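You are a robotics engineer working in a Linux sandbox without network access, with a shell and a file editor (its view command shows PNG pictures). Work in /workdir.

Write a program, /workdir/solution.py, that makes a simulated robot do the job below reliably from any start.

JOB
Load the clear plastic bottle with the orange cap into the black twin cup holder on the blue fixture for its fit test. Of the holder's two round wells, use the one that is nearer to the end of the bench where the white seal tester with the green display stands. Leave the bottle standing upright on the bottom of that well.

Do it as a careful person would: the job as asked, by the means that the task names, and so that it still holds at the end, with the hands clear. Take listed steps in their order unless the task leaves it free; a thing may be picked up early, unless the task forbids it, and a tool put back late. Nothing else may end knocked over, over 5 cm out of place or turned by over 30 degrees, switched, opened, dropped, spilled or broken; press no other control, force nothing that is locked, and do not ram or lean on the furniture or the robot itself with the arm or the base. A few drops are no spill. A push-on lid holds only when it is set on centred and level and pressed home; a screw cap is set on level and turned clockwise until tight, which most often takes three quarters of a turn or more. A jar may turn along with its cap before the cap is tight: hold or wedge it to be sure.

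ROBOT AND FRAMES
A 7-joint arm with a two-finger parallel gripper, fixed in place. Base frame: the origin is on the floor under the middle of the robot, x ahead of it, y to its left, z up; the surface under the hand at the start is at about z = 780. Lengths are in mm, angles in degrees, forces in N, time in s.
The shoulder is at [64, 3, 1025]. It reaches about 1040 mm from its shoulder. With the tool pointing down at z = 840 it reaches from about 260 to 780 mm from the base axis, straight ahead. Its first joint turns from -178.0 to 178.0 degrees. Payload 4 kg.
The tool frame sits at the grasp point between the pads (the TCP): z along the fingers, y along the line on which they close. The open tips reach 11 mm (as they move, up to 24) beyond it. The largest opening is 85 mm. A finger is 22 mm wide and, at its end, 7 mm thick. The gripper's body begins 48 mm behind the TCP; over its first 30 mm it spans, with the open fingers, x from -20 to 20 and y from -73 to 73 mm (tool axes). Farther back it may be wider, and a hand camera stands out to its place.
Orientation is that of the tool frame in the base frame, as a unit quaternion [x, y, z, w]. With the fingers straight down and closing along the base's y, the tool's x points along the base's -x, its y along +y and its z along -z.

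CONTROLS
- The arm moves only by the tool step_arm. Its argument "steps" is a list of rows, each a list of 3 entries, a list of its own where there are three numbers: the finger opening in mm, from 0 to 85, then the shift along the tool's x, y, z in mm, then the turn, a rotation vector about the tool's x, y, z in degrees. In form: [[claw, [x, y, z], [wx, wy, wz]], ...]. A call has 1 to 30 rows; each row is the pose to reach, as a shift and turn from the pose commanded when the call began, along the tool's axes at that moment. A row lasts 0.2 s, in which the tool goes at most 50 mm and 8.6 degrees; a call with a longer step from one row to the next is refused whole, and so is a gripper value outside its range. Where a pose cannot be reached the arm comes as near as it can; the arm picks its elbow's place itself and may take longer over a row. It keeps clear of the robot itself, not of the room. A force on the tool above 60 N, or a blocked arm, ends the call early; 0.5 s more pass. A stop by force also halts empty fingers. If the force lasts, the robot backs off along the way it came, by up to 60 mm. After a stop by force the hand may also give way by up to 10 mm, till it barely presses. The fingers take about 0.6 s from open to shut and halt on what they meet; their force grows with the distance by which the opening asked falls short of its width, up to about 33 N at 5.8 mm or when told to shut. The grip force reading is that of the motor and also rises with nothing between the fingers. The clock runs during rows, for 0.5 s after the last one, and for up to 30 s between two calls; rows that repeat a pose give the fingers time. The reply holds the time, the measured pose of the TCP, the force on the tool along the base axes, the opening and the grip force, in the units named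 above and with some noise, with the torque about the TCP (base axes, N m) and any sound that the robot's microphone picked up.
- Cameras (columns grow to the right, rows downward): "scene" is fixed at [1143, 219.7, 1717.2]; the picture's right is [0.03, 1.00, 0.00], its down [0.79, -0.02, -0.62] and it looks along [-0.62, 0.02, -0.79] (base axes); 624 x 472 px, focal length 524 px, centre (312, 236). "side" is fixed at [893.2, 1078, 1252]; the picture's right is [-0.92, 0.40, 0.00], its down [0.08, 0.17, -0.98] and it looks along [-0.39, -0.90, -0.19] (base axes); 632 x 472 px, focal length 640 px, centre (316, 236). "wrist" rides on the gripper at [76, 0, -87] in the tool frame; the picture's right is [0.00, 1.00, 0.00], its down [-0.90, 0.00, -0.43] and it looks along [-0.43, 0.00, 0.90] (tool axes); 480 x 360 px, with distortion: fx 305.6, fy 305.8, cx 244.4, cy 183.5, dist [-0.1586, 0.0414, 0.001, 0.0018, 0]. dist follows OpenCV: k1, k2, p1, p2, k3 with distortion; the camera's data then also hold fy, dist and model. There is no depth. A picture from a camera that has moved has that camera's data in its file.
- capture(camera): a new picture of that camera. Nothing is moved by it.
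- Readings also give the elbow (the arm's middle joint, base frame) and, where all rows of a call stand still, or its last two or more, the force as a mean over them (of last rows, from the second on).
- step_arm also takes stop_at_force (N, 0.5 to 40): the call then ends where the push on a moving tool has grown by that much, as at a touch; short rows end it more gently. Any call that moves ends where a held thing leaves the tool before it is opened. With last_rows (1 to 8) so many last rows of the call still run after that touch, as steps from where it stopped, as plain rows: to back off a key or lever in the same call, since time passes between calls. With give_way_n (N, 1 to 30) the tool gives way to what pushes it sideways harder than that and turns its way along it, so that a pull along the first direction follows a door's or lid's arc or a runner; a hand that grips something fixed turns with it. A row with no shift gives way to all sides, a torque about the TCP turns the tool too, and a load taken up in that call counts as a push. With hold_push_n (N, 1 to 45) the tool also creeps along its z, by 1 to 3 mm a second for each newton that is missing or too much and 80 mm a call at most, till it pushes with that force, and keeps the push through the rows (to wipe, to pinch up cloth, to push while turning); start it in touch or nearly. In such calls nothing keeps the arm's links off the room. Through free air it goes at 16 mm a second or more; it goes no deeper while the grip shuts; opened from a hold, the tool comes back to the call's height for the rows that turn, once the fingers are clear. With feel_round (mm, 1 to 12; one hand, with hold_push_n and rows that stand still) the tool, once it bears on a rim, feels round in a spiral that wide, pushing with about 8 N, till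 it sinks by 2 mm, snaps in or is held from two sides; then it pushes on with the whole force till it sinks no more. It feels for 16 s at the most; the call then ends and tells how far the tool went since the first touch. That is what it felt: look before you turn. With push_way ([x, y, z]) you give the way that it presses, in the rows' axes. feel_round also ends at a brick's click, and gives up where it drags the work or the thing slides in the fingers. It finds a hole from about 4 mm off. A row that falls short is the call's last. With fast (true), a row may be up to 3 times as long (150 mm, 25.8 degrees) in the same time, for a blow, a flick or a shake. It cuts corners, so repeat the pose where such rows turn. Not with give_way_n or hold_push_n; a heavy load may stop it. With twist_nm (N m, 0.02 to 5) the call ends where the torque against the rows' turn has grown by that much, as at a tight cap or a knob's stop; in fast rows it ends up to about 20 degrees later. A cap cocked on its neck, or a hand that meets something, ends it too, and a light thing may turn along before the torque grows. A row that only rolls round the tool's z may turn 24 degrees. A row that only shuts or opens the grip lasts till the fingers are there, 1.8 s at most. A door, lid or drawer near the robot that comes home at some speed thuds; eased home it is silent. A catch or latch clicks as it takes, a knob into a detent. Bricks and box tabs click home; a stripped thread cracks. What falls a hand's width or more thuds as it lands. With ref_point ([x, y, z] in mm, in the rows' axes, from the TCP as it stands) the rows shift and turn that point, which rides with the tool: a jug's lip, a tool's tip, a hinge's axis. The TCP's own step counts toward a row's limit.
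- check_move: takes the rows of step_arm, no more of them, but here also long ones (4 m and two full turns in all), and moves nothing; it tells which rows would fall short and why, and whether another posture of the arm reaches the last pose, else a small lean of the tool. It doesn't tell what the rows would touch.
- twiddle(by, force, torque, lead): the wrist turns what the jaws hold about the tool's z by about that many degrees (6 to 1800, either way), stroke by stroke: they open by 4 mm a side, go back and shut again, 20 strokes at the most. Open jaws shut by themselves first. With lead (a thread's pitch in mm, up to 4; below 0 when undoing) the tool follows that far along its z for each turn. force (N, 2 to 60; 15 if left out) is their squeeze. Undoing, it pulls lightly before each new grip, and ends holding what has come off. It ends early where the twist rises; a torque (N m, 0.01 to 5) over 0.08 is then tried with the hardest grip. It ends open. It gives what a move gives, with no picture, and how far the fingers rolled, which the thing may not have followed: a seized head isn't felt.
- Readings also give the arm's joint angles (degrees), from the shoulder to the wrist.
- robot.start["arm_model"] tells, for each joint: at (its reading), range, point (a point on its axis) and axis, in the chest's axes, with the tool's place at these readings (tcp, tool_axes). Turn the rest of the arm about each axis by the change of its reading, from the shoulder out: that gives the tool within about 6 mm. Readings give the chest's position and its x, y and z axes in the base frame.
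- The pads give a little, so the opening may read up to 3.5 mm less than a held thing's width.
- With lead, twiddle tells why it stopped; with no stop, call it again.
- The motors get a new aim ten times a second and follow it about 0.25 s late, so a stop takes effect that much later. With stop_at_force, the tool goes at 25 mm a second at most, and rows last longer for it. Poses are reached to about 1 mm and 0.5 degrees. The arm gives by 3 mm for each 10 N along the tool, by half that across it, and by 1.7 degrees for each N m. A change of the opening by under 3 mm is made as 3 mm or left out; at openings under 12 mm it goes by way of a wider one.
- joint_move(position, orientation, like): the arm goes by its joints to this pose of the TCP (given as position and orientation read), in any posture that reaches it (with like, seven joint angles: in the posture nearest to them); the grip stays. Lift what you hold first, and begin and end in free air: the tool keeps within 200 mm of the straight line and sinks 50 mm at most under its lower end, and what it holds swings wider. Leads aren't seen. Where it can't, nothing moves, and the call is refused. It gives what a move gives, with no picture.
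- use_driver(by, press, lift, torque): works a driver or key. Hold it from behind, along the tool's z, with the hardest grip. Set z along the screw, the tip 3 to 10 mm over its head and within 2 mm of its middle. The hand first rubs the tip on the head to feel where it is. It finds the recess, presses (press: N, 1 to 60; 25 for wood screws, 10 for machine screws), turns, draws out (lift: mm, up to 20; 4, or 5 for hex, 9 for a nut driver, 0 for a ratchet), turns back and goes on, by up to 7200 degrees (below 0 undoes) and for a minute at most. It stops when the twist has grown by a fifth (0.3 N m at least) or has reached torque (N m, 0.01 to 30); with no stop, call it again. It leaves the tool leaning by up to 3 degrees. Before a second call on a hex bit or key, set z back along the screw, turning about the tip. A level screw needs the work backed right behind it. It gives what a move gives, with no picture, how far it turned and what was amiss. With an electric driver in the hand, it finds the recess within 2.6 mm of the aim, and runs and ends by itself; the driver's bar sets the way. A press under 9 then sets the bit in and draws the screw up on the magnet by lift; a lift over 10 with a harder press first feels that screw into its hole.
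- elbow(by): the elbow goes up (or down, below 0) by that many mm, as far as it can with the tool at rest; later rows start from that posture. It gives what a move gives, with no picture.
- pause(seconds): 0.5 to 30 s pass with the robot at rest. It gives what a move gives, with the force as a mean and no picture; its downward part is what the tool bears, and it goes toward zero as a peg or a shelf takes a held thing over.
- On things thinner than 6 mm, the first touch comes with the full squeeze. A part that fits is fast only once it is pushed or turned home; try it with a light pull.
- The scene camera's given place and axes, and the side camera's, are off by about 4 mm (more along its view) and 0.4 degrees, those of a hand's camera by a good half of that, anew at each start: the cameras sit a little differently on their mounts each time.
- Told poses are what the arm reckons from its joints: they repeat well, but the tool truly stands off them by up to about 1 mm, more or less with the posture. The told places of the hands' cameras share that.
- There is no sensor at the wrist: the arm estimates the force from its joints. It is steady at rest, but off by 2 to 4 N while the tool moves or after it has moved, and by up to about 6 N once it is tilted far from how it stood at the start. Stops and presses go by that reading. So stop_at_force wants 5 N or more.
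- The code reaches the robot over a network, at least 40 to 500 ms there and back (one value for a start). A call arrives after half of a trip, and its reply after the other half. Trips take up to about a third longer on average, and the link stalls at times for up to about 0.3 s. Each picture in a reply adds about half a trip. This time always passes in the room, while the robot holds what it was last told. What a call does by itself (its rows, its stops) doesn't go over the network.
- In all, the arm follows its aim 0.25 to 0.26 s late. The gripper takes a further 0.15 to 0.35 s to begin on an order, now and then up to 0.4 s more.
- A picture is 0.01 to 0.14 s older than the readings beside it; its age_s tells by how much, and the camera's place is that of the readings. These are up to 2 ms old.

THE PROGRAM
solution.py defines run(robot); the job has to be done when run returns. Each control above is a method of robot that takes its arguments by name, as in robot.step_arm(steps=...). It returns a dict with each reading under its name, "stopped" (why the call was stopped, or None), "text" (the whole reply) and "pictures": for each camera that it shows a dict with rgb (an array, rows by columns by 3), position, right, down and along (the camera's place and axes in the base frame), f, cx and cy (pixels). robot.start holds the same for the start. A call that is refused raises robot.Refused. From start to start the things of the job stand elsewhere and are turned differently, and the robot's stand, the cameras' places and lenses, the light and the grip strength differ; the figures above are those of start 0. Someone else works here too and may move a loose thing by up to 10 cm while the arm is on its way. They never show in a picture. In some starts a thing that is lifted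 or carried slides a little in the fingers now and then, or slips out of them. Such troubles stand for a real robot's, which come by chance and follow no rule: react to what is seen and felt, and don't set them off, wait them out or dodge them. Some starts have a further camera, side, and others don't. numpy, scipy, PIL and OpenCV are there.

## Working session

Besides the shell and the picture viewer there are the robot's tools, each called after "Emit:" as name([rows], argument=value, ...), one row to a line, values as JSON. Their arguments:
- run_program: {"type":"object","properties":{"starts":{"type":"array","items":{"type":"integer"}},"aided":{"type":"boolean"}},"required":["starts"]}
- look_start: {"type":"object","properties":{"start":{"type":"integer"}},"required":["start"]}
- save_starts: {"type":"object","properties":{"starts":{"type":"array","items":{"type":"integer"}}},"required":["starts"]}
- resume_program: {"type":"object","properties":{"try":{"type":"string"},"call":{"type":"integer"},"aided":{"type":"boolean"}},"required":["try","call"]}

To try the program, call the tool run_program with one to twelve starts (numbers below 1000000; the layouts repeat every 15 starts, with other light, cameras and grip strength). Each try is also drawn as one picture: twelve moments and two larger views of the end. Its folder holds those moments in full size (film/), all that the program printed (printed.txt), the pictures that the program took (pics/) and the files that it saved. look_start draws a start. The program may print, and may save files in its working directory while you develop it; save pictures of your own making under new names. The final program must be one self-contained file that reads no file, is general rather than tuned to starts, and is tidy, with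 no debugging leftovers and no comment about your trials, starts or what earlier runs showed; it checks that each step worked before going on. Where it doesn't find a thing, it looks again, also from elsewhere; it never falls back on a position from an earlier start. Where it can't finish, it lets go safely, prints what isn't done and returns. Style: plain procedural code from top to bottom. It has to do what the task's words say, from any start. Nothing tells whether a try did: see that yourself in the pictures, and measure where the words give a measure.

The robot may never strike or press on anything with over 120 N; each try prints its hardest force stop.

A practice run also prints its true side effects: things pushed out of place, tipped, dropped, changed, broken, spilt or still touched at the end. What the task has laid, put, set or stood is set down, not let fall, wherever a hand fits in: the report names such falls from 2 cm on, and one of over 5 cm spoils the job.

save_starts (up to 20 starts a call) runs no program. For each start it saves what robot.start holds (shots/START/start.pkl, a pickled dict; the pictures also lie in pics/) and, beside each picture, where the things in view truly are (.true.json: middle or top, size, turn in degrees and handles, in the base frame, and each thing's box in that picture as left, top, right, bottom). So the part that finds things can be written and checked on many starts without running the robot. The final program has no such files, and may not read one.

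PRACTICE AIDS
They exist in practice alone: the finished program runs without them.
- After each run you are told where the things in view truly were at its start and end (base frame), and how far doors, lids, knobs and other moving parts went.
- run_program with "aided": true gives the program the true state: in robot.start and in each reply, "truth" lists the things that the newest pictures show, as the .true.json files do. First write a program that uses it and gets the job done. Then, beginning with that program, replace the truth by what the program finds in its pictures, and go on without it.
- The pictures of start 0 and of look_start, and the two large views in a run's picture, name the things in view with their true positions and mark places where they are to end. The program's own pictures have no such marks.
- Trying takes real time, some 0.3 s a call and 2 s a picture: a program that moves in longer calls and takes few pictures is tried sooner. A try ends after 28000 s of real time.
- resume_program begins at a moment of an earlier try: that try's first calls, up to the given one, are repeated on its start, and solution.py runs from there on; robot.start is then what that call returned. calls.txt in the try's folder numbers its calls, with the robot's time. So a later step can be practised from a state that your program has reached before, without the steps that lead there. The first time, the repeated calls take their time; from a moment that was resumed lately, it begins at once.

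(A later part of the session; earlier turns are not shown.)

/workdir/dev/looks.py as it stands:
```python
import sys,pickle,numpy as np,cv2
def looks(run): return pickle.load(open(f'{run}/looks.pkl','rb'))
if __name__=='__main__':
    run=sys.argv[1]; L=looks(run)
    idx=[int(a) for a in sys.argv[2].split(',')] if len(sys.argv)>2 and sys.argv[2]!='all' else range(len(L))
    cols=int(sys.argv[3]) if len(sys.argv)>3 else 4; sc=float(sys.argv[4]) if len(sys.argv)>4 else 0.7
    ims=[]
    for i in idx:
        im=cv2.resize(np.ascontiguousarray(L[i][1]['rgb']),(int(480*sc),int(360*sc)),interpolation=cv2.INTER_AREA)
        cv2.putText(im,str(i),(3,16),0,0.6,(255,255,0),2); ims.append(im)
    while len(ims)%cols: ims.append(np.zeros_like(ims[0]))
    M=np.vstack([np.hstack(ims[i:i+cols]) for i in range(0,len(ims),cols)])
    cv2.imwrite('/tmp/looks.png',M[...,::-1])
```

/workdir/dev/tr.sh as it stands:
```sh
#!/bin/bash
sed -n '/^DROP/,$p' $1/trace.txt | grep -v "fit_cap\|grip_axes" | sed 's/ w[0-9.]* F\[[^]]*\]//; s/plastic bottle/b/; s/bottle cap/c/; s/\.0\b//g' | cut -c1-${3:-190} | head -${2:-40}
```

Emit:
run_program(starts=[9,1,2,3], aided=true)

```text
start 9: the program ran to its end; ended at 117 s after 48 calls; force stops 0; side effects: none; picture: runs/013_start9/film.png
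truly, at the start (base frame, mm): plastic bottle middle [421.0, 157.0, 875.0], turned -74.0 degrees; front cup well top [820.0, 12.0, 936.0], turned -129.0 degrees; clamp lever middle [624.0, -45.0, 954.0], turned to 0.0 degrees (shut 0.0, open 75.0); bottle cap middle [421.0, 157.0, 965.0], turned -74.0 degrees; front hold-down finger middle [696.0, -70.0, 1019.0], turned to 0.0 degrees (shut 0.0, open 80.0); brass thumb screw middle [636.0, -53.0, 921.0], turned to 0.0 degrees (shut 0.0, open 360.0); black star knob middle [669.0, -27.0, 960.0], turned to 0.0 degrees (shut 0.0, open 270.0)
truly, at the end (base frame, mm): plastic bottle middle [820.0, 13.0, 1032.0], turned -132.0 degrees; front cup well top [820.0, 12.0, 936.0], turned -129.0 degrees; bottle cap middle [820.0, 13.0, 1121.0], turned -132.0 degrees; front hold-down finger middle [696.0, -70.0, 1019.0], turned to 0.0 degrees (shut 0.0, open 80.0); front probe tip middle [725.0, -4.0, 1004.0], slid to 3.4 (shut 0.0, open 4.0); twin cup holder middle [815.0, -43.0, 969.0], turned -129.0 degrees; left probe tip middle [814.0, 79.0, 1008.0], slid to 2.9 (shut 0.0, open 4.0); black star knob middle [669.0, -27.0, 960.0], turned to 0.0 degrees (shut 0.0, open 270.0); rear hold-down finger middle [900.0, -88.0, 1020.0], turned to -0.0 degrees (shut 0.0, open 80.0); clamp lever middle [624.0, -45.0, 954.0], turned to 0.0 degrees (shut 0.0, open 75.0); rear steel lock screw middle [905.0, -144.0, 964.0], turned to 0.0 degrees (shut 0.0, open 180.0)
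truly, parts that move: clamp lever turns from 0 (shut) to 75 (open) degrees: 0 at the start, 0 to 0 on the way, 0 at the end; front hold-down finger turns from 0 (shut) to 80 (open) degrees: 0 at the start, 0 to 0 on the way, 0 at the end; brass thumb screw turns from 0 (shut) to 360 (open) degrees: 0 at the start, 0 to 0 on the way, 0 at the end; black star knob turns from 0 (shut) to 270 (open) degrees: 0 at the start, 0 to 0 on the way, 0 at the end; front probe tip slides from 0 (shut) to 4 (open) mm: 3.2 at the start, 3.2 to 3.4 on the way, 3.4 at the end; left probe tip slides from 0 (shut) to 4 (open) mm: 3 at the start, 2.9 to 3 on the way, 2.9 at the end; rear hold-down finger turns from 0 (shut) to 80 (open) degrees: -0 at the start, -0 to -0 on the way, -0 at the end; rear steel lock screw turns from 0 (shut) to 180 (open) degrees: 0 at the start, 0 to 0 on the way, 0 at the end
HARNESS dropped, mode 0
Done: the bottle stands upright on the bottom of the well nearer to the seal tester.

start 1: the program ran to its end; ended at 108 s after 48 calls; force stops 0; side effects: none; picture: runs/013_start1/film.png
truly, at the start (base frame, mm): plastic bottle middle [372.0, 236.0, 875.0], turned -8.0 degrees; front cup well top [820.0, 62.0, 936.0], turned -129.0 degrees; clamp lever middle [624.0, 5.0, 954.0], turned to 0.0 degrees (shut 0.0, open 75.0); front hold-down finger middle [696.0, -20.0, 1019.0], turned to 0.0 degrees (shut 0.0, open 80.0); brass thumb screw middle [636.0, -3.0, 921.0], turned to 0.0 degrees (shut 0.0, open 360.0); black star knob middle [669.0, 23.0, 960.0], turned to 0.0 degrees (shut 0.0, open 270.0); bottle cap middle [372.0, 236.0, 965.0], turned -8.0 degrees
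truly, at the end (base frame, mm): plastic bottle middle [820.0, 62.0, 1032.0], turned -76.0 degrees; front cup well top [820.0, 62.0, 936.0], turned -129.0 degrees; bottle cap middle [820.0, 62.0, 1121.0], turned -76.0 degrees; front hold-down finger middle [696.0, -20.0, 1019.0], turned to 0.0 degrees (shut 0.0, open 80.0); front probe tip middle [725.0, 46.0, 1004.0], slid to 3.4 (shut 0.0, open 4.0); twin cup holder middle [815.0, 7.0, 969.0], turned -129.0 degrees; left probe tip middle [814.0, 129.0, 1008.0], slid to 2.9 (shut 0.0, open 4.0); black star knob middle [669.0, 23.0, 960.0], turned to 0.0 degrees (shut 0.0, open 270.0); rear hold-down finger middle [900.0, -38.0, 1020.0], turned to -0.0 degrees (shut 0.0, open 80.0); clamp lever middle [624.0, 5.0, 954.0], turned to 0.0 degrees (shut 0.0, open 75.0); rear steel lock screw middle [905.0, -94.0, 964.0], turned to 0.0 degrees (shut 0.0, open 180.0)
truly, parts that move: clamp lever turns from 0 (shut) to 75 (open) degrees: 0 at the start, 0 to 0 on the way, 0 at the end; front hold-down finger turns from 0 (shut) to 80 (open) degrees: 0 at the start, 0 to 0 on the way, 0 at the end; brass thumb screw turns from 0 (shut) to 360 (open) degrees: 0 at the start, 0 to 0 on the way, 0 at the end; black star knob turns from 0 (shut) to 270 (open) degrees: 0 at the start, 0 to 0 on the way, 0 at the end; front probe tip slides from 0 (shut) to 4 (open) mm: 3.2 at the start, 3.2 to 3.4 on the way, 3.4 at the end; left probe tip slides from 0 (shut) to 4 (open) mm: 3 at the start, 2.9 to 3 on the way, 2.9 at the end; rear hold-down finger turns from 0 (shut) to 80 (open) degrees: -0 at the start, -0 to -0 on the way, -0 at the end; rear steel lock screw turns from 0 (shut) to 180 (open) degrees: 0 at the start, 0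 to 0 on the way, 0 at the end
HARNESS dropped, mode 1
Done: the bottle stands upright on the bottom of the well nearer to the seal tester.

start 2: the program ran to its end; ended at 119 s after 68 calls; force stops 1, the hardest at 77 N; side effects: bottle tipped; rear finger was changed; bottle was dropped, not set down; picture: runs/013_start2/film.png
truly, at the start (base frame, mm): plastic bottle middle [329.0, 333.0, 875.0], turned 24.0 degrees; front cup well top [820.0, 112.0, 936.0], turned -129.0 degrees; clamp lever middle [624.0, 55.0, 954.0], turned to 0.0 degrees (shut 0.0, open 75.0); front hold-down finger middle [696.0, 30.0, 1019.0], turned to 0.0 degrees (shut 0.0, open 80.0); brass thumb screw middle [636.0, 47.0, 921.0], turned to 0.0 degrees (shut 0.0, open 360.0); black star knob middle [669.0, 73.0, 960.0], turned to 0.0 degrees (shut 0.0, open 270.0)
truly, at the end (base frame, mm): plastic bottle middle [970.0, 265.0, 818.0], turned -33.0 degrees; front cup well top [842.0, 134.0, 936.0], turned -148.0 degrees; front hold-down finger middle [696.0, 30.0, 1019.0], turned to -0.0 degrees (shut 0.0, open 80.0); clamp lever middle [624.0, 55.0, 954.0], turned to 0.0 degrees (shut 0.0, open 75.0); black star knob middle [669.0, 73.0, 960.0], turned to 0.0 degrees (shut 0.0, open 270.0); front probe tip middle [725.0, 95.0, 1004.0], slid to 3.0 (shut 0.0, open 4.0)
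truly, parts that move: clamp lever turns from 0 (shut) to 75 (open) degrees: 0 at the start, 0 to 0 on the way, 0 at the end; front hold-down finger turns from 0 (shut) to 80 (open) degrees: 0 at the start, 0 to 0 on the way, -0 at the end; brass thumb screw turns from 0 (shut) to 360 (open) degrees: 0 at the start, 0 to 0 on the way, 0 at the end; black star knob turns from 0 (shut) to 270 (open) degrees: 0 at the start, 0 to 0 on the way, 0 at the end; front probe tip slides from 0 (shut) to 4 (open) mm: 3.2 at the start, -0 to 3.3 on the way, 3 at the end; left probe tip slides from 0 (shut) to 4 (open) mm: 3 at the start, 3 to 4 on the way, 3 at the end; rear hold-down finger turns from 0 (shut) to 80 (open) degrees: -0 at the start, -0 to 8.6 on the way, 8.6 at the end; rear steel lock screw turns from 0 (shut) to 180 (open) degrees: 0 at the start, 0 to 0 on the way, 0 at the end
HARNESS dropped, mode 2
Not done: the bottle is not known to stand in its well, because the bottle was not found within reach.

start 3: the program ran to its end; ended at 89 s after 54 calls; force stops 0; side effects: none; picture: runs/013_start3/film.png
truly, at the start (base frame, mm): plastic bottle middle [444.0, 99.0, 875.0], turned -171.0 degrees; front cup well top [870.0, 12.0, 936.0], turned -129.0 degrees; bottle cap middle [444.0, 99.0, 965.0], turned -171.0 degrees; clamp lever middle [674.0, -45.0, 954.0], turned to 0.0 degrees (shut 0.0, open 75.0); black star knob middle [719.0, -27.0, 960.0], turned to 0.0 degrees (shut 0.0, open 270.0); brass thumb screw middle [686.0, -53.0, 921.0], turned to 0.0 degrees (shut 0.0, open 360.0); front hold-down finger middle [746.0, -70.0, 1019.0], turned to 0.0 degrees (shut 0.0, open 80.0)
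truly, at the end (base frame, mm): plastic bottle middle [825.0, -37.0, 1111.0], turned 125.0 degrees; front cup well top [870.0, 12.0, 936.0], turned -129.0 degrees; bottle cap middle [825.0, -37.0, 1201.0], turned 125.0 degrees; front hold-down finger middle [746.0, -70.0, 1019.0], turned to 0.0 degrees (shut 0.0, open 80.0); clamp lever middle [674.0, -45.0, 954.0], turned to 0.0 degrees (shut 0.0, open 75.0); black star knob middle [719.0, -27.0, 960.0], turned to 0.0 degrees (shut 0.0, open 270.0); front probe tip middle [775.0, -4.0, 1004.0], slid to 3.3 (shut 0.0, open 4.0); brass thumb screw middle [686.0, -53.0, 921.0], turned to 0.0 degrees (shut 0.0, open 360.0); twin cup holder middle [865.0, -43.0, 969.0], turned -129.0 degrees
truly, parts that move: clamp lever turns from 0 (shut) to 75 (open) degrees: 0 at the start, 0 to 0 on the way, 0 at the end; black star knob turns from 0 (shut) to 270 (open) degrees: 0 at the start, 0 to 0 on the way, 0 at the end; brass thumb screw turns from 0 (shut) to 360 (open) degrees: 0 at the start, 0 to 0 on the way, 0 at the end; front hold-down finger turns from 0 (shut) to 80 (open) degrees: 0 at the start, 0 to 0 on the way, 0 at the end; front probe tip slides from 0 (shut) to 4 (open) mm: 3.2 at the start, 3.2 to 3.3 on the way, 3.3 at the end; left probe tip slides from 0 (shut) to 4 (open) mm: 3 at the start, 3 to 3 on the way, 3 at the end; rear hold-down finger turns from 0 (shut) to 80 (open) degrees: -0 at the start, -0 to -0 on the way, -0 at the end; rear steel lock screw turns from 0 (shut) to 180 (open) degrees: 0 at the start, 0 to 0 on the way, 0 at the end
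HARNESS dropped, mode 3
Not done: the bottle is not known to stand in its well, because the bottle was not found within reach.
```

```bash
cd /workdir && dev/tr.sh runs/013_start2 44 215; python3 dev/looks.py runs/013_start2 10,11,12,13,14,15,16,17 4 0.7
```

```text
DROP 2
load([819.3, 111.5, 1015.7]) -> False
set_grip(85.00) -> None @59.8 [804.4, 97.3, 1264.6] q[8, 28, 22, 59, -55, 51, 53]  
 look wrist #10 [('b', [970, 265, 818])]
 look scene #11 [('b', [970, 265, 818])]
 likely_caps(pic) -> ([923.8, 194.2, 816.2])
   glide([818.4, 169.9, 1111],[0.63, 0.14, -0.77]) -> True @64.8 [818, 169.9, 1111.6] q[12, 39, 0, 52, 0, 49, 0]  
  travel([818.4, 169.9, 1111],[0.63, 0.14, -0.77]) -> True @64.8 [818, 169.9, 1111.6] q[12, 39, 0, 52, 0, 49, 0]  
  look wrist #12 [('b', [970, 265, 818]), ('c', [922, 190, 821])]
  glide([806.6, 247.4, 1135.7],[0.63, 0.14, -0.77]) -> True @66.7 [807.2, 248.1, 1135.6] q[22, 41, 3, 43, 3, 56, -8]  
  look wrist #13 [('b', [970, 265, 818]), ('c', [922, 190, 821])]
  glide([841.7, 91.3, 1135.7],[0.63, 0.14, -0.77]) -> True @69.1 [842.3, 90.5, 1135.7] q[3, 41, -3, 43, -4, 56, 9]  
  look wrist #14 [('b', [970, 265, 818]), ('c', [922, 190, 821])]
  triangulate() -> ([921.5, 192, 824.2],0.71)
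  fallen_axis() -> ([-0.54, -0.84, 0],1.70)
 inspect([923.8, 194.2, 816.2]) -> ([921.5, 192, 824.2],[-0.54, -0.84, 0])
find_bottle() -> ([921.5, 192, 824.2],[-0.54, -0.84, 0])
 travel([921.5, 192, 944.2],[0.52, 0.26, -0.81]) -> False @78.7 [916.1, 153.9, 1000.5] q[7, 71, 2, 2, -12, 73, -113] the force on the tool passed its limit at 77 N (the readings are from after the stop); the 
take_hold([921.5, 192, 824.2],[-0.54, -0.84, 0]) -> False
   glide([916.1, 153.9, 1135.7],[0.52, 0.24, -0.82]) -> False @80.1 [924.1, 155.8, 1011.7] q[6, 70, 5, 2, -16, 72, -113]  
   glide([818.1, 168.4, 1111.3],[0.63, 0.14, -0.77]) -> True @87.6 [817.8, 168.6, 1110.2] q[12, 39, -1, 52, 1, 49, 0]  
  travel([818.1, 168.4, 1111.3],[0.63, 0.14, -0.77]) -> True @87.6 [817.8, 168.6, 1110.2] q[12, 39, -1, 52, 1, 49, 0]  
  look wrist #15 [('b', [970, 265, 818]), ('c', [922, 190, 821])]
 inspect([921.5, 192, 824.2]) -> None
 look wrist #16 [('b', [970, 265, 818]), ('c', [922, 190, 821])]
 look scene #17 [('b', [970, 265, 818]), ('c', [922, 190, 821])]
 likely_caps(pic) -> ()
 likely_caps(pic) -> ()
  glide([817.8, 168.6, 1135.7],[0.63, 0.14, -0.77]) -> True @89.3 [818.1, 168.3, 1136.5] q[12, 39, -1, 47, 1, 54, 0]  
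 travel([406.4, 199.9, 1259.7],[0.61, 0.35, -0.71]) -> True @92.6 [405.8, 199.8, 1260] q[28, -18, -1, 98, -1, 54, 1]  
 look wrist #18 [('b', [970, 265, 818])]
 look scene #19 [('b', [970, 265, 818])]
 likely_caps(pic) -> ([925, 190.7, 816.2])
   glide([819.5, 166.9, 1111],[0.63, 0.14, -0.77]) -> True @97.3 [819, 167.4, 1112] q[13, 39, 1, 52, 0, 50, 0]  
  travel([819.5, 166.9, 1111],[0.63, 0.14, -0.77]) -> True @97.3 [819, 167.4, 1112] q[13, 39, 1, 52, 0, 50, 0]  
  look wrist #20 [('b', [970, 265, 818]), ('c', [922, 190, 821])]
 inspect([925, 190.7, 816.2]) -> None
 likely_caps(pic) -> ()
  glide([819, 167.4, 1135.7],[0.63, 0.14, -0.77]) -> True @98.5 [819.3, 167.8, 1135.2] q[13, 39, 1, 47, 0, 54, 0]  
 travel([229, 362.4, 1259.7],[0.3, 0.64, -0.71]) -> True @101.8 [229, 362, 1259.6] q[63, -18, -1, 98, -1, 55, 1]  
 look wrist #21 [('b', [970, 265, 818])]
 look scene #22 [('b', [970, 265, 818])]
 likely_caps(pic) -> ()
 likely_caps(pic) -> ()
```

View /tmp/looks.png

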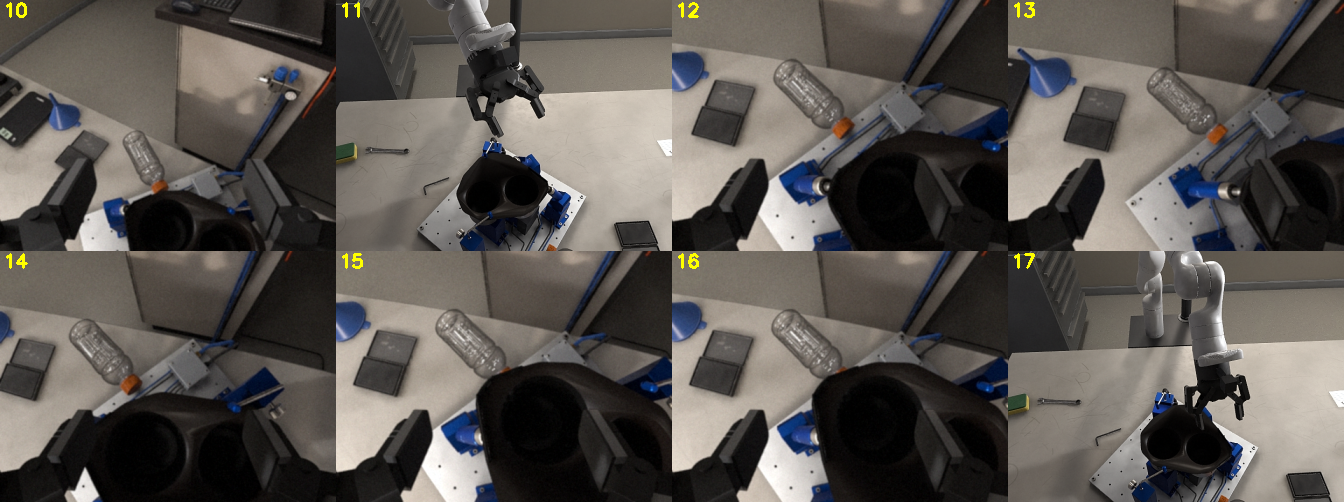

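```bash
cd /workdir && ls && cat dev/build.sh && wc -l src/*.py && cat src/a_head.py src/c_motion.py
```

```text
dev
pics
runs
shots
solution.py
src
start0
#!/bin/bash
# usage: build.sh [extra files...]
cd /workdir; cat src/a_head.py src/b_vision.py src/c_motion.py src/d_job.py > dev/clean.py; cat dev/clean.py "$@" > solution.py
   41 src/a_head.py
  307 src/b_vision.py
  177 src/c_motion.py
  342 src/d_job.py
  867 total
"""Stand the orange-capped bottle in the well of the twin cup holder that is nearer to the seal tester.

Lengths are in mm and angles in degrees, in the robot's base frame. The holder stands too high and too
far out for a hand that points down, so the bottle is held by its cap with the hand slanting forward.
"""
from types import SimpleNamespace

import cv2
import numpy as np
from scipy import ndimage, optimize
from scipy.spatial.transform import Rotation

UP = np.array([0.0, 0.0, 1.0])
NOMINAL_BENCH = 780.0

# The bottle. Its place is given by the middle of its cap and by its axis, from foot to cap.
CAP_RADIUS = 20.9
CAP_HEIGHT = 20.0
CAP_ABOVE_FOOT = 184.0
BODY_RADIUS = 36.5
UPRIGHT = np.cos(np.radians(8))

# The holder, and a cylinder round its middle that holds the fixture's posts and levers.
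WELL_RADIUS = 43.0
WELL_SPACING = 99.0
WELL_DEPTH = 80.0
RIM_ABOVE_BENCH = 236.0
FIXTURE_RADIUS = 225.0
FIXTURE_ABOVE_RIM = 35.0

DISPLAY_ABOVE_BENCH = 50.0

# The hand: its openings, the edges of an open pad in the tool frame, and balls (x, y, z, radius) that cover it.
OPEN, SHUT = 85.0, 0.0
PAD_TIP, PAD_FLANK = 9.7, -9.3
HAND_BALLS = np.array([[0, -47, 8, 13], [0, 47, 8, 13], [0, -50, -50, 25], [0, 50, -50, 25], [76, 0, -95, 30],
                       [0, 0, -100, 60], [0, 0, -170, 55], [0, 0, -240, 55], [0, 0, -310, 55]], float)
STANDING_PITCHES, FALLEN_PITCHES = (30,), (0, 15, 30)
GRIP_ABOVE_CAP = 1.0
TOUCH, BUMP = 5.0, 12.0


# ---------------------------------------------------------------- planning postures

def read_arm(start):
    """The arm's joints in the base frame."""
    model, chest, origin = start["arm_model"], np.array(start["chest axes"]), np.array(start["chest position"])
    points = np.array(model["point"]) @ chest + origin
    return SimpleNamespace(at=np.array(model["at"]), limits=np.array(model["range"]), points=points,
                           directions=unit(np.array(model["axis"]) @ chest),
                           tcp=np.array(model["tcp"]) @ chest + origin, axes=(np.array(model["tool_axes"]) @ chest).T,
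                           shoulder=np.array([points[0, 0], points[0, 1], points[1, 2]]))


def forward(arm, angles):
    """The tool's position and axes, and each joint's point and direction, at these joint angles."""
    turn, shift, points, directions = np.eye(3), np.zeros(3), [], []
    for point, direction, angle in zip(arm.points, arm.directions, np.radians(angles - arm.at)):
        points.append(turn @ point + shift)
        directions.append(turn @ direction)
        joint = cv2.Rodrigues(directions[-1] * angle)[0]
        turn, shift = joint @ turn, joint @ (shift - points[-1]) + points[-1]
    return turn @ arm.tcp + shift, turn @ arm.axes, np.array(points), np.array(directions)


def solve_joints(arm, position, axes, swivel):
    """Joint angles for a pose with the elbow up, the third joint given and the wrist bent forward, or None."""
    wrist = position + axes @ HAND_BALLS[-1, :3]
    angles = np.array([azimuth_of(wrist - arm.shoulder) + 0.7 * swivel, 20, swivel, 90, 0, 60, 0])
    for _ in range(60):
        tcp, facing, points, directions = forward(arm, angles)
        error = np.append(position - tcp, 300 * Rotation.from_matrix(axes @ facing.T).as_rotvec())
        if np.linalg.norm(error) < 1:
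            if angles[5] < 0:
                angles[4:] = angles[4] + 180, -angles[5], angles[6] + 180
            return (angles + 180) % 360 - 180
        jacobian = np.vstack([np.cross(directions, tcp - points).T, 300 * directions.T])
        jacobian[:, 2] = 0
        step = np.degrees(jacobian.T @ np.linalg.solve(jacobian @ jacobian.T + 100 * np.eye(6), error))
        angles += step * min(1, 25 / np.abs(step).max())
        angles[3] = np.clip(angles[3], 5, 160)
    return None


def posture(arm, position, axes):
    """The joint angles for a pose that keep farthest from the joints' ends, and their strain."""
    best = None, np.inf
    for swivel in (0, 35, -35, 70, -70):
        angles = solve_joints(arm, position, axes, swivel)
        if angles is None:
            continue
        room = np.minimum(angles - arm.limits[:, 0], arm.limits[:, 1] - angles)
        strain = np.maximum(20 - room, 0).sum() + max(20 - angles[5], 0) + max(-20 - angles[1], 0) + abs(swivel) / 3
        if room.min() > 2 and angles[1] > -45 and strain < best[1]:
            best = angles, strain
        if best[1] < 12:
            break
    return best


def crowding(job, position, axes):
    """A cost for how near the hand comes to the bench, the fixture and the arm's own base."""
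    balls, radii = position + HAND_BALLS[:, :3] @ axes.T, HAND_BALLS[:, 3]
    to_bench = balls[:, 2] - job.bench - radii
    to_base = np.linalg.norm((balls - job.arm.shoulder)[:, :2], axis=1) - 60 - radii
    to_fixture = np.maximum(np.linalg.norm((balls - job.holder)[:, :2], axis=1) - FIXTURE_RADIUS,
                            balls[:, 2] - job.holder[2] - FIXTURE_ABOVE_RIM) - radii
    if min(to_bench.min(), to_base.min()) < 0:
        return np.inf
    behind = max(job.arm.shoulder[0] + 60 - balls[-1, 0], 0)
    return np.maximum(30 - to_bench, 0).sum() + np.maximum(40 - np.minimum(to_base, to_fixture), 0).sum() + behind


def hand_axes(heading, pitch, axis=UP):
    """The tool's axes when it points along a heading, pitched down, with its camera on the axis's side."""
    z = heading * np.cos(np.radians(pitch)) - axis * np.sin(np.radians(pitch))
    x = heading * np.sin(np.radians(pitch)) + axis * np.cos(np.radians(pitch))
    return np.column_stack([x, np.cross(z, x), z])


def easiest(job, choices):
    """Of choices (cost, tool axes, positions), the axes with which the arm reaches all positions best."""
    best_cost, best_axes = np.inf, None
    for cost, axes, positions in sorted(choices, key=lambda choice: choice[0]):
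        cost += max(crowding(job, position, axes) for position in positions)
        for position in positions:
            if cost < best_cost:
                cost += posture(job.arm, position, axes)[1]
        if cost < best_cost:
            best_cost, best_axes = cost, axes
    return best_axes


def grip_axes(job, cap, axis, pitches, lift=120.0):
    """The best way to hold the hand on a cap here, and lifted over it, or None."""
    outward = level(azimuth_of(cap - job.arm.shoulder))
    first = outward if axis[2] > 0.7 else -UP
    first = unit(first - axis * (first @ axis))
    choices = []
    for rank, pitch in enumerate(pitches):
        for turn in range(-120, 121, 10):
            axes = hand_axes(Rotation.from_rotvec(axis * turn, degrees=True).apply(first), pitch, axis)
            cost = 8 * rank + abs(turn) / 5 + (15 if turn * job.side < 0 else 0)
            choices.append((cost, axes, [cap, cap + UP * lift]))
    return easiest(job, choices)


def viewpoint(job, point, axes, distance):
    """Where the tool stands for its camera to see a point straight ahead from this distance."""
    return point - axes @ (job.camera_place + distance * job.camera_view)


# ---------------------------------------------------------------- moving

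def tool_pose(job):
    return np.array(job.now["position"], float), Rotation.from_quat(job.now["orientation"]).as_matrix()


def holding(job):
    return abs(job.now["grip_width"] - 2 * CAP_RADIUS) < 4.5


def clear_height(job):
    """The height from which the tool, with what hangs from it, passes over everything on the bench."""
    return job.bench + RIM_ABOVE_BENCH + FIXTURE_ABOVE_RIM + (CAP_ABOVE_FOOT + 30 if holding(job) else 85)


def glide(job, position, axes, speed=130.0, **limits):
    """Move in a straight line with the grip as it is. Tells whether the tool got there."""
    start, facing = tool_pose(job)
    shift = facing.T @ (position - start)
    turn = Rotation.from_matrix(facing.T @ axes).as_rotvec(degrees=True)
    rows = int(max(np.linalg.norm(shift) / speed * 5, np.linalg.norm(turn) / 5)) + 2
    if rows > 30:
        halfway = facing @ Rotation.from_rotvec(turn / 2, degrees=True).as_matrix()
        return (glide(job, (start + position) / 2, halfway, speed, **limits)
                and glide(job, position, axes, speed, **limits))
    shares = np.linspace(0, 1, rows + 1)[1:]
    if not limits:
        shares = shares ** 2 * (3 - 2 * shares)
    job.now = job.robot.step_arm(steps=[[job.grip, (shift * share).tolist(), (turn * share).tolist()]
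                                        for share in shares], **limits)
    return not job.now["stopped"] and np.linalg.norm(tool_pose(job)[0] - position) < 10


def set_grip(job, opening):
    job.grip = opening
    job.now = job.robot.step_arm(steps=[[opening, [0, 0, 0], [0, 0, 0]]] * 2)


def rise(job, height):
    position, axes = tool_pose(job)
    return position[2] > height - 5 or glide(job, np.append(position[:2], height), axes)


def travel(job, position, axes, **limits):
    """Go by the joints, high over the bench, and then down to a pose. Tells whether the tool got there."""
    rise(job, clear_height(job))
    for height in np.unique(np.linspace(position[2], max(position[2], clear_height(job)), 5))[::-1]:
        above = np.append(position[:2], height)
        angles, _ = posture(job.arm, above, axes)
        if angles is not None:
            break
    else:
        return False
    try:
        job.now = job.robot.joint_move(position=above.tolist(), like=angles.tolist(),
                                       orientation=Rotation.from_matrix(axes).as_quat().tolist())
    except job.robot.Refused:
        if not glide(job, above, axes):
            return False
    return not job.now["stopped"] and (height - position[2] < 1 or glide(job, position, axes, **limits))


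def look(job, camera="wrist"):
    picture = job.robot.capture(camera=camera)["pictures"][camera]
    return corrected(picture, job.offset) if camera == "wrist" else picture
```

```bash
cd /workdir && cat src/d_job.py
```

```text
# ---------------------------------------------------------------- finding things

def look_ahead(job, azimuth, reach=480.0):
    """A picture down over the bench from high up at this azimuth, or None if the hand does not get there."""
    position = job.arm.shoulder * [1, 1, 0] + level(azimuth) * reach + UP * (job.bench + 480)
    return look(job) if travel(job, position, hand_axes(level(azimuth), 45)) else None


def view_holder(job):
    """Find the holder and look at it from three sides. Gives its rough place and the pictures."""
    rough = rough_holder(job.robot.start["pictures"]["scene"], job.bench)
    first = [] if rough is None else [azimuth_of(rough - job.arm.shoulder)]
    for azimuth in first + [0, 30, -30, 60]:
        overview = look_ahead(job, azimuth)
        rough = None if overview is None else rough_holder(overview, job.bench)
        if rough is None:
            continue
        job.open_views.append(overview)
        place, contrast = fit_wells([overview], search_wells(overview, rough))
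        middle = place[:3] if contrast > 0.4 else rough
        pictures = []
        for turn, distance in ((0, 310), (18, 260), (-18, 260)):
            axes = hand_axes(level(azimuth_of(middle - job.arm.shoulder) + turn), 45)
            glide(job, viewpoint(job, middle, axes, distance), axes)
            pictures.append(look(job))
        place, contrast = fit_wells(pictures, search_wells(pictures[0], middle))
        if contrast > 0.35:
            return place, pictures
    raise RuntimeError("the holder's two wells were not found")


def find_tester(job):
    """Look along the bench to either side of the holder until the tester's display shows."""
    ahead = azimuth_of(job.holder - job.arm.shoulder)
    for swing, reach, height in ((35, 480, 620), (25, 560, 520), (45, 400, 700)):
        for side in (1, -1):
            position = job.arm.shoulder * [1, 1, 0] + level(ahead + side * swing) * reach + UP * (job.bench + height)
            if travel(job, position, hand_axes(level(side * 72), 8)):
                job.open_views.append(look(job))
                tester = see_display(job.open_views[-1], job.bench)
                if tester is not None:
                    return tester
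    raise RuntimeError("the seal tester was not found, so the right well is not known")


def calibrate_camera(job):
    """Set the hand camera's offset from the pictures so far, with more of the bare bench if need be."""
    start = job.robot.start
    pose = np.array(start["position"]), Rotation.from_quat(start["orientation"]).as_matrix()
    for azimuth in (45, 65, None):
        offset, clarity = camera_offset(job.open_views, *pose)
        if clarity > 0.45:
            job.offset = offset
            return
        picture = None if azimuth is None else look_ahead(job, azimuth, 380)
        job.open_views += [] if picture is None else [picture] * 3


def standing_height(job, cap):
    """The height that the cap has when the bottle stands here: in a well, or else on the bench."""
    in_well = any(np.linalg.norm((cap - well)[:2]) < 25 for well in job.wells)
    return (job.holder[2] - WELL_DEPTH if in_well else job.bench) + CAP_ABOVE_FOOT


def sight_cap(job, near, within):
    """Take a picture and give it with the rough middle and the outline of the cap near a place, or None."""
    picture = look(job)
    found = [item for item in rough_caps(picture) if np.linalg.norm(item[0] - near) < within]
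    return (picture, *min(found, key=lambda item: np.linalg.norm(item[0] - near))) if found else None


def measure_cap(job, near, axis=UP, within=30.0):
    """The middle of the cap near a place, from one new picture, or None."""
    sighting = sight_cap(job, near, within + 25)
    if sighting is None:
        return None
    picture, rough, outline = sighting
    cap, misfit = fit_cap([(picture, outline)], rough, axis)
    return cap if misfit < 0.7 and np.linalg.norm(cap - near) < within else None


def inspect(job, rough):
    """Look at a likely cap from nearby. Gives the cap's middle and the bottle's axis, or None."""
    distance, outward = max(380, job.bench + 460 - rough[2]), azimuth_of(rough - job.arm.shoulder)
    views = [(abs(turn) / 3 + abs(pitch - 50) / 2, hand_axes(level(outward + turn), pitch))
             for turn in range(-60, 61, 20) for pitch in (30, 50, 65)]
    axes = easiest(job, [(cost, axes, [viewpoint(job, rough, axes, distance)]) for cost, axes in views])
    if axes is None or not travel(job, viewpoint(job, rough, axes, distance), axes):
        return None
    sighting = sight_cap(job, rough, 220)
    if sighting is None:
        return None
    picture, rough, outline = sighting
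    cap, misfit = fit_cap([(picture, outline)], rough, UP)
    drop = standing_height(job, cap) - cap[2]
    if misfit < 0.5 and -10 < drop < 20:
        return at_height(picture["position"], unit(cap - picture["position"]), cap[2] + drop), UP
    sightings = [(picture, outline)]
    for side in (-1, 1):
        position = viewpoint(job, rough, axes, 400) + side * 80 * axes[:, 1]
        glide(job, np.append(position[:2], max(position[2], clear_height(job))), axes)
        sighting = sight_cap(job, rough, 120)
        if sighting is not None:
            sightings.append((sighting[0], sighting[2]))
    if len(sightings) < 2:
        return None
    cap, miss = triangulate(sightings)
    if miss > 6 or cap[2] < job.bench + 15:
        return None
    if abs(standing_height(job, cap) - cap[2]) < 15:
        return cap, UP
    axis, contrast = fallen_axis([picture for picture, _ in sightings], cap, job.bench)
    return (cap, axis) if contrast > 0.5 else None


def likely_caps(job, picture):
    """Rough places of the cap from a far view, those first that fit a standing or a lying bottle."""
    lying, standing, loaded = job.bench + np.array([BODY_RADIUS, CAP_ABOVE_FOOT,
                                                    RIM_ABOVE_BENCH - WELL_DEPTH + CAP_ABOVE_FOOT])
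    ranked = []
    for cap, _ in rough_caps(picture):
        origin, distance = picture["position"], np.linalg.norm(cap - picture["position"])
        if np.hypot(cap[0], cap[1]) > 1050 or not lying - 0.12 * distance < cap[2] < loaded + 0.12 * distance:
            continue
        places = [at_height(origin, (cap - origin) / distance, height) for height in (lying, standing, loaded)]
        if standing_height(job, places[2]) < loaded - 1:
            places.pop()
        place = min(places, key=lambda other: np.linalg.norm(other - cap))
        doubt = np.linalg.norm(place - cap) / distance
        ranked.append((doubt, place if doubt < 0.13 else cap))
    return [place for _, place in sorted(ranked, key=lambda item: item[0])][:3]


def find_bottle(job):
    """The cap's middle and the bottle's axis: looked for where it was, then from afar, then all over the bench."""
    if job.last_seen is not None:
        found = inspect(job, job.last_seen)
        if found:
            return found
    for azimuth, reach in ((None, None), (30, 400), (65, 400), (0, 330), (-30, 400), (50, 600), (0, 620), (-25, 580)):
        near_view = look(job) if azimuth is None else look_ahead(job, azimuth, reach)
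        for picture in filter(None, (near_view, look(job, "scene"))):
            for rough in likely_caps(job, picture):
                found = inspect(job, rough)
                if found:
                    return found
    raise RuntimeError("the bottle was not found within reach")


# ---------------------------------------------------------------- handling the bottle

def take_hold(job, cap, axis):
    """Close the fingers on the cap, looking again before each step. Tells whether they hold it."""
    job.last_seen = cap
    axes = grip_axes(job, cap, axis, STANDING_PITCHES if axis[2] > UPRIGHT else FALLEN_PITCHES)
    if axes is None:
        raise RuntimeError("the hand cannot get at the bottle's cap")
    job.pitch = -np.degrees(np.arcsin(axis @ axes[:, 2]))
    if not travel(job, cap + UP * 120, axes, stop_at_force=BUMP):
        return False
    for standoff in (UP * 120, UP * 22 - 45 * axes[:, 2], axis * GRIP_ABOVE_CAP):
        near_enough = max(2.0, 0.15 * np.linalg.norm(standoff))
        for attempt in range(4):
            there = np.linalg.norm(tool_pose(job)[0] - cap - standoff) < near_enough
            if there and attempt > 0:
                break
            if not there and not glide(job, cap + standoff, axes, 25, stop_at_force=BUMP):
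                return False
            cap = measure_cap(job, cap, axis)
            if cap is None:
                return False
            job.last_seen = cap
    set_grip(job, SHUT)
    position, facing = tool_pose(job)
    job.cap_in_hand = facing.T @ (cap - position) * [1, 0, 1]
    return holding(job)


def cap_place(job):
    position, facing = tool_pose(job)
    return position + facing @ job.cap_in_hand


def check_hold(job):
    """See where the cap sits in the fingers now. Tells whether it is still there."""
    seen = measure_cap(job, cap_place(job)) if holding(job) else None
    if seen is not None:
        position, facing = tool_pose(job)
        job.cap_in_hand = facing.T @ (seen - position) * [1, 0, 1]
    return holding(job)


def carry(job, cap, axes, speed=130.0, **limits):
    """Bring the held cap to a place. Tells whether it got there, still held."""
    return glide(job, cap - axes @ job.cap_in_hand, axes, speed, **limits) and holding(job)


def carry_over(job, foot, axes):
    """Lift the bottle clear of the fixture and bring it, upright, over a place for its foot."""
    above = np.append(foot[:2], clear_height(job))
    if not rise(job, above[2]) and not holding(job):
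        return False
    if not carry(job, above, axes) and not (holding(job) and travel(job, above - axes @ job.cap_in_hand, axes)):
        return False
    return check_hold(job)


def lower_onto(job, foot, axes):
    """Lower the bottle till it touches. Tells whether its foot is then at the height of this place."""
    cap = foot + UP * CAP_ABOVE_FOOT
    for _ in range(3):
        before = cap_place(job)[2]
        if before < cap[2] + 9 or carry(job, cap + UP * 7, axes, 25, stop_at_force=TOUCH):
            carry(job, cap - UP * 8, axes, 8, stop_at_force=TOUCH)
        if not check_hold(job):
            return False
        if cap_place(job)[2] < cap[2] + 4:
            return True
        if cap_place(job)[2] > before - 3:
            break
    return False


def let_go(job):
    """Open the fingers and draw the hand back from the cap."""
    set_grip(job, OPEN)
    position, axes = tool_pose(job)
    glide(job, position - 70 * axes[:, 2] + 30 * UP, axes, 70)


def turn_upright(job):
    """Lift a bottle that was taken lying and turn it upright in free air."""
    free = job.arm.shoulder * [1, 1, 0] + level(azimuth_of(job.home - job.arm.shoulder)) * 380
    over_fixture = job.holder[2] + FIXTURE_ABOVE_RIM + 2 * BODY_RADIUS
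    rise(job, over_fixture)
    if holding(job):
        glide(job, free + UP * over_fixture, tool_pose(job)[1])
    upright = grip_axes(job, job.home + UP * CAP_ABOVE_FOOT, UP, [job.pitch], 290)
    if upright is not None:
        for axes in (hand_axes(level(azimuth_of(upright[:, 2])), 70), upright):
            if holding(job):
                travel(job, free + UP * clear_height(job), axes)


def put_back(job):
    """Stand the held bottle on the bench where it stood at first, or else lower it where it is, and let go."""
    axes = grip_axes(job, job.home + UP * CAP_ABOVE_FOOT, UP, [job.pitch], 290)
    if axes is not None and carry_over(job, job.home, axes):
        if carry(job, job.home + UP * (CAP_ABOVE_FOOT + 40), axes, 100):
            lower_onto(job, job.home, axes)
    elif holding(job):
        position, axes = tool_pose(job)
        glide(job, np.append(position[:2], job.bench + BODY_RADIUS), axes, 25, stop_at_force=TOUCH)
    job.last_seen = cap_place(job) if holding(job) else None
    let_go(job)


def load(job, rim):
    """Stand the held bottle on the bottom of the well with this rim. Tells whether it got there."""
    bottom = rim - UP * WELL_DEPTH
    heading = tool_pose(job)[1][:, 2]
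    job.side = 1 if np.cross(cap_place(job) - job.arm.shoulder, heading)[2] > 0 else -1
    axes = grip_axes(job, bottom + UP * CAP_ABOVE_FOOT, UP, STANDING_PITCHES, WELL_DEPTH + FIXTURE_ABOVE_RIM + 30)
    if axes is None:
        raise RuntimeError("the well is out of reach")
    if not carry_over(job, bottom, axes):
        return False
    ahead, across = level(azimuth_of(axes[:, 2])), axes[:, 1]
    for shift in (0 * ahead, 7 * ahead, -7 * ahead, 14 * ahead, -14 * ahead, 6 * across, -6 * across):
        entry = rim + shift + UP * (CAP_ABOVE_FOOT + 15)
        for _ in range(2):
            if np.linalg.norm(cap_place(job) - entry) > 1.2 and not carry(job, entry, axes, 50):
                return False
        if lower_onto(job, bottom + shift, axes):
            return True
        if not holding(job):
            return False
    return False


def stands_in(job, rim):
    """Look whether the cap is where it has to be with the bottle upright on the bottom of this well."""
    wanted = rim + UP * (CAP_ABOVE_FOOT - WELL_DEPTH)
    axes = tool_pose(job)[1]
    for distance in (260, 200):
        glide(job, viewpoint(job, wanted, axes, distance), axes)
        cap = measure_cap(job, wanted)
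        if cap is not None and np.linalg.norm((cap - wanted)[:2]) < 9 and abs(cap[2] - wanted[2]) < 5:
            return True
    return False


# ---------------------------------------------------------------- the job

def do_job(job):
    place, close_views = view_holder(job)
    job.holder = place[:3]
    tester = find_tester(job)

    calibrate_camera(job)
    place, _ = fit_wells([corrected(picture, job.offset) for picture in close_views], place)
    job.holder, job.wells, job.bench = place[:3], well_pair(place), place[2] - RIM_ABOVE_BENCH
    rim = min(job.wells, key=lambda well: np.linalg.norm(well - tester))

    first = likely_caps(job, job.robot.start["pictures"]["scene"])
    job.last_seen = first[0] if first else None
    for _ in range(10):
        cap, axis = find_bottle(job)
        if job.home is None:
            job.home = np.append(cap[:2], job.bench)
        if take_hold(job, cap, axis):
            job.last_seen = None
            if axis[2] <= UPRIGHT:
                turn_upright(job)
            elif load(job, rim):
                job.last_seen = cap_place(job)
                let_go(job)
                if stands_in(job, rim):
                    return
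        if holding(job):
            put_back(job)
        elif job.grip != OPEN:
            set_grip(job, OPEN)
    raise RuntimeError("the bottle could not be seated in ten attempts")


def run(robot):
    start = robot.start
    camera, facing = start["pictures"]["wrist"], Rotation.from_quat(start["orientation"]).as_matrix()
    job = SimpleNamespace(robot=robot, now=start, arm=read_arm(start), grip=OPEN, side=1,
                          camera_place=facing.T @ (camera["position"] - start["position"]),
                          camera_view=facing.T @ camera["along"], offset=np.zeros(3), open_views=[camera],
                          bench=NOMINAL_BENCH, holder=None, wells=None, home=None, last_seen=None,
                          pitch=None, cap_in_hand=None)
    try:
        do_job(job)
        print("Done: the bottle stands upright on the bottom of the well nearer to the seal tester.")
    except (RuntimeError, robot.Refused) as trouble:
        if holding(job):
            put_back(job)
        print(f"Not done: the bottle is not known to stand in its well, because {trouble}.")
```

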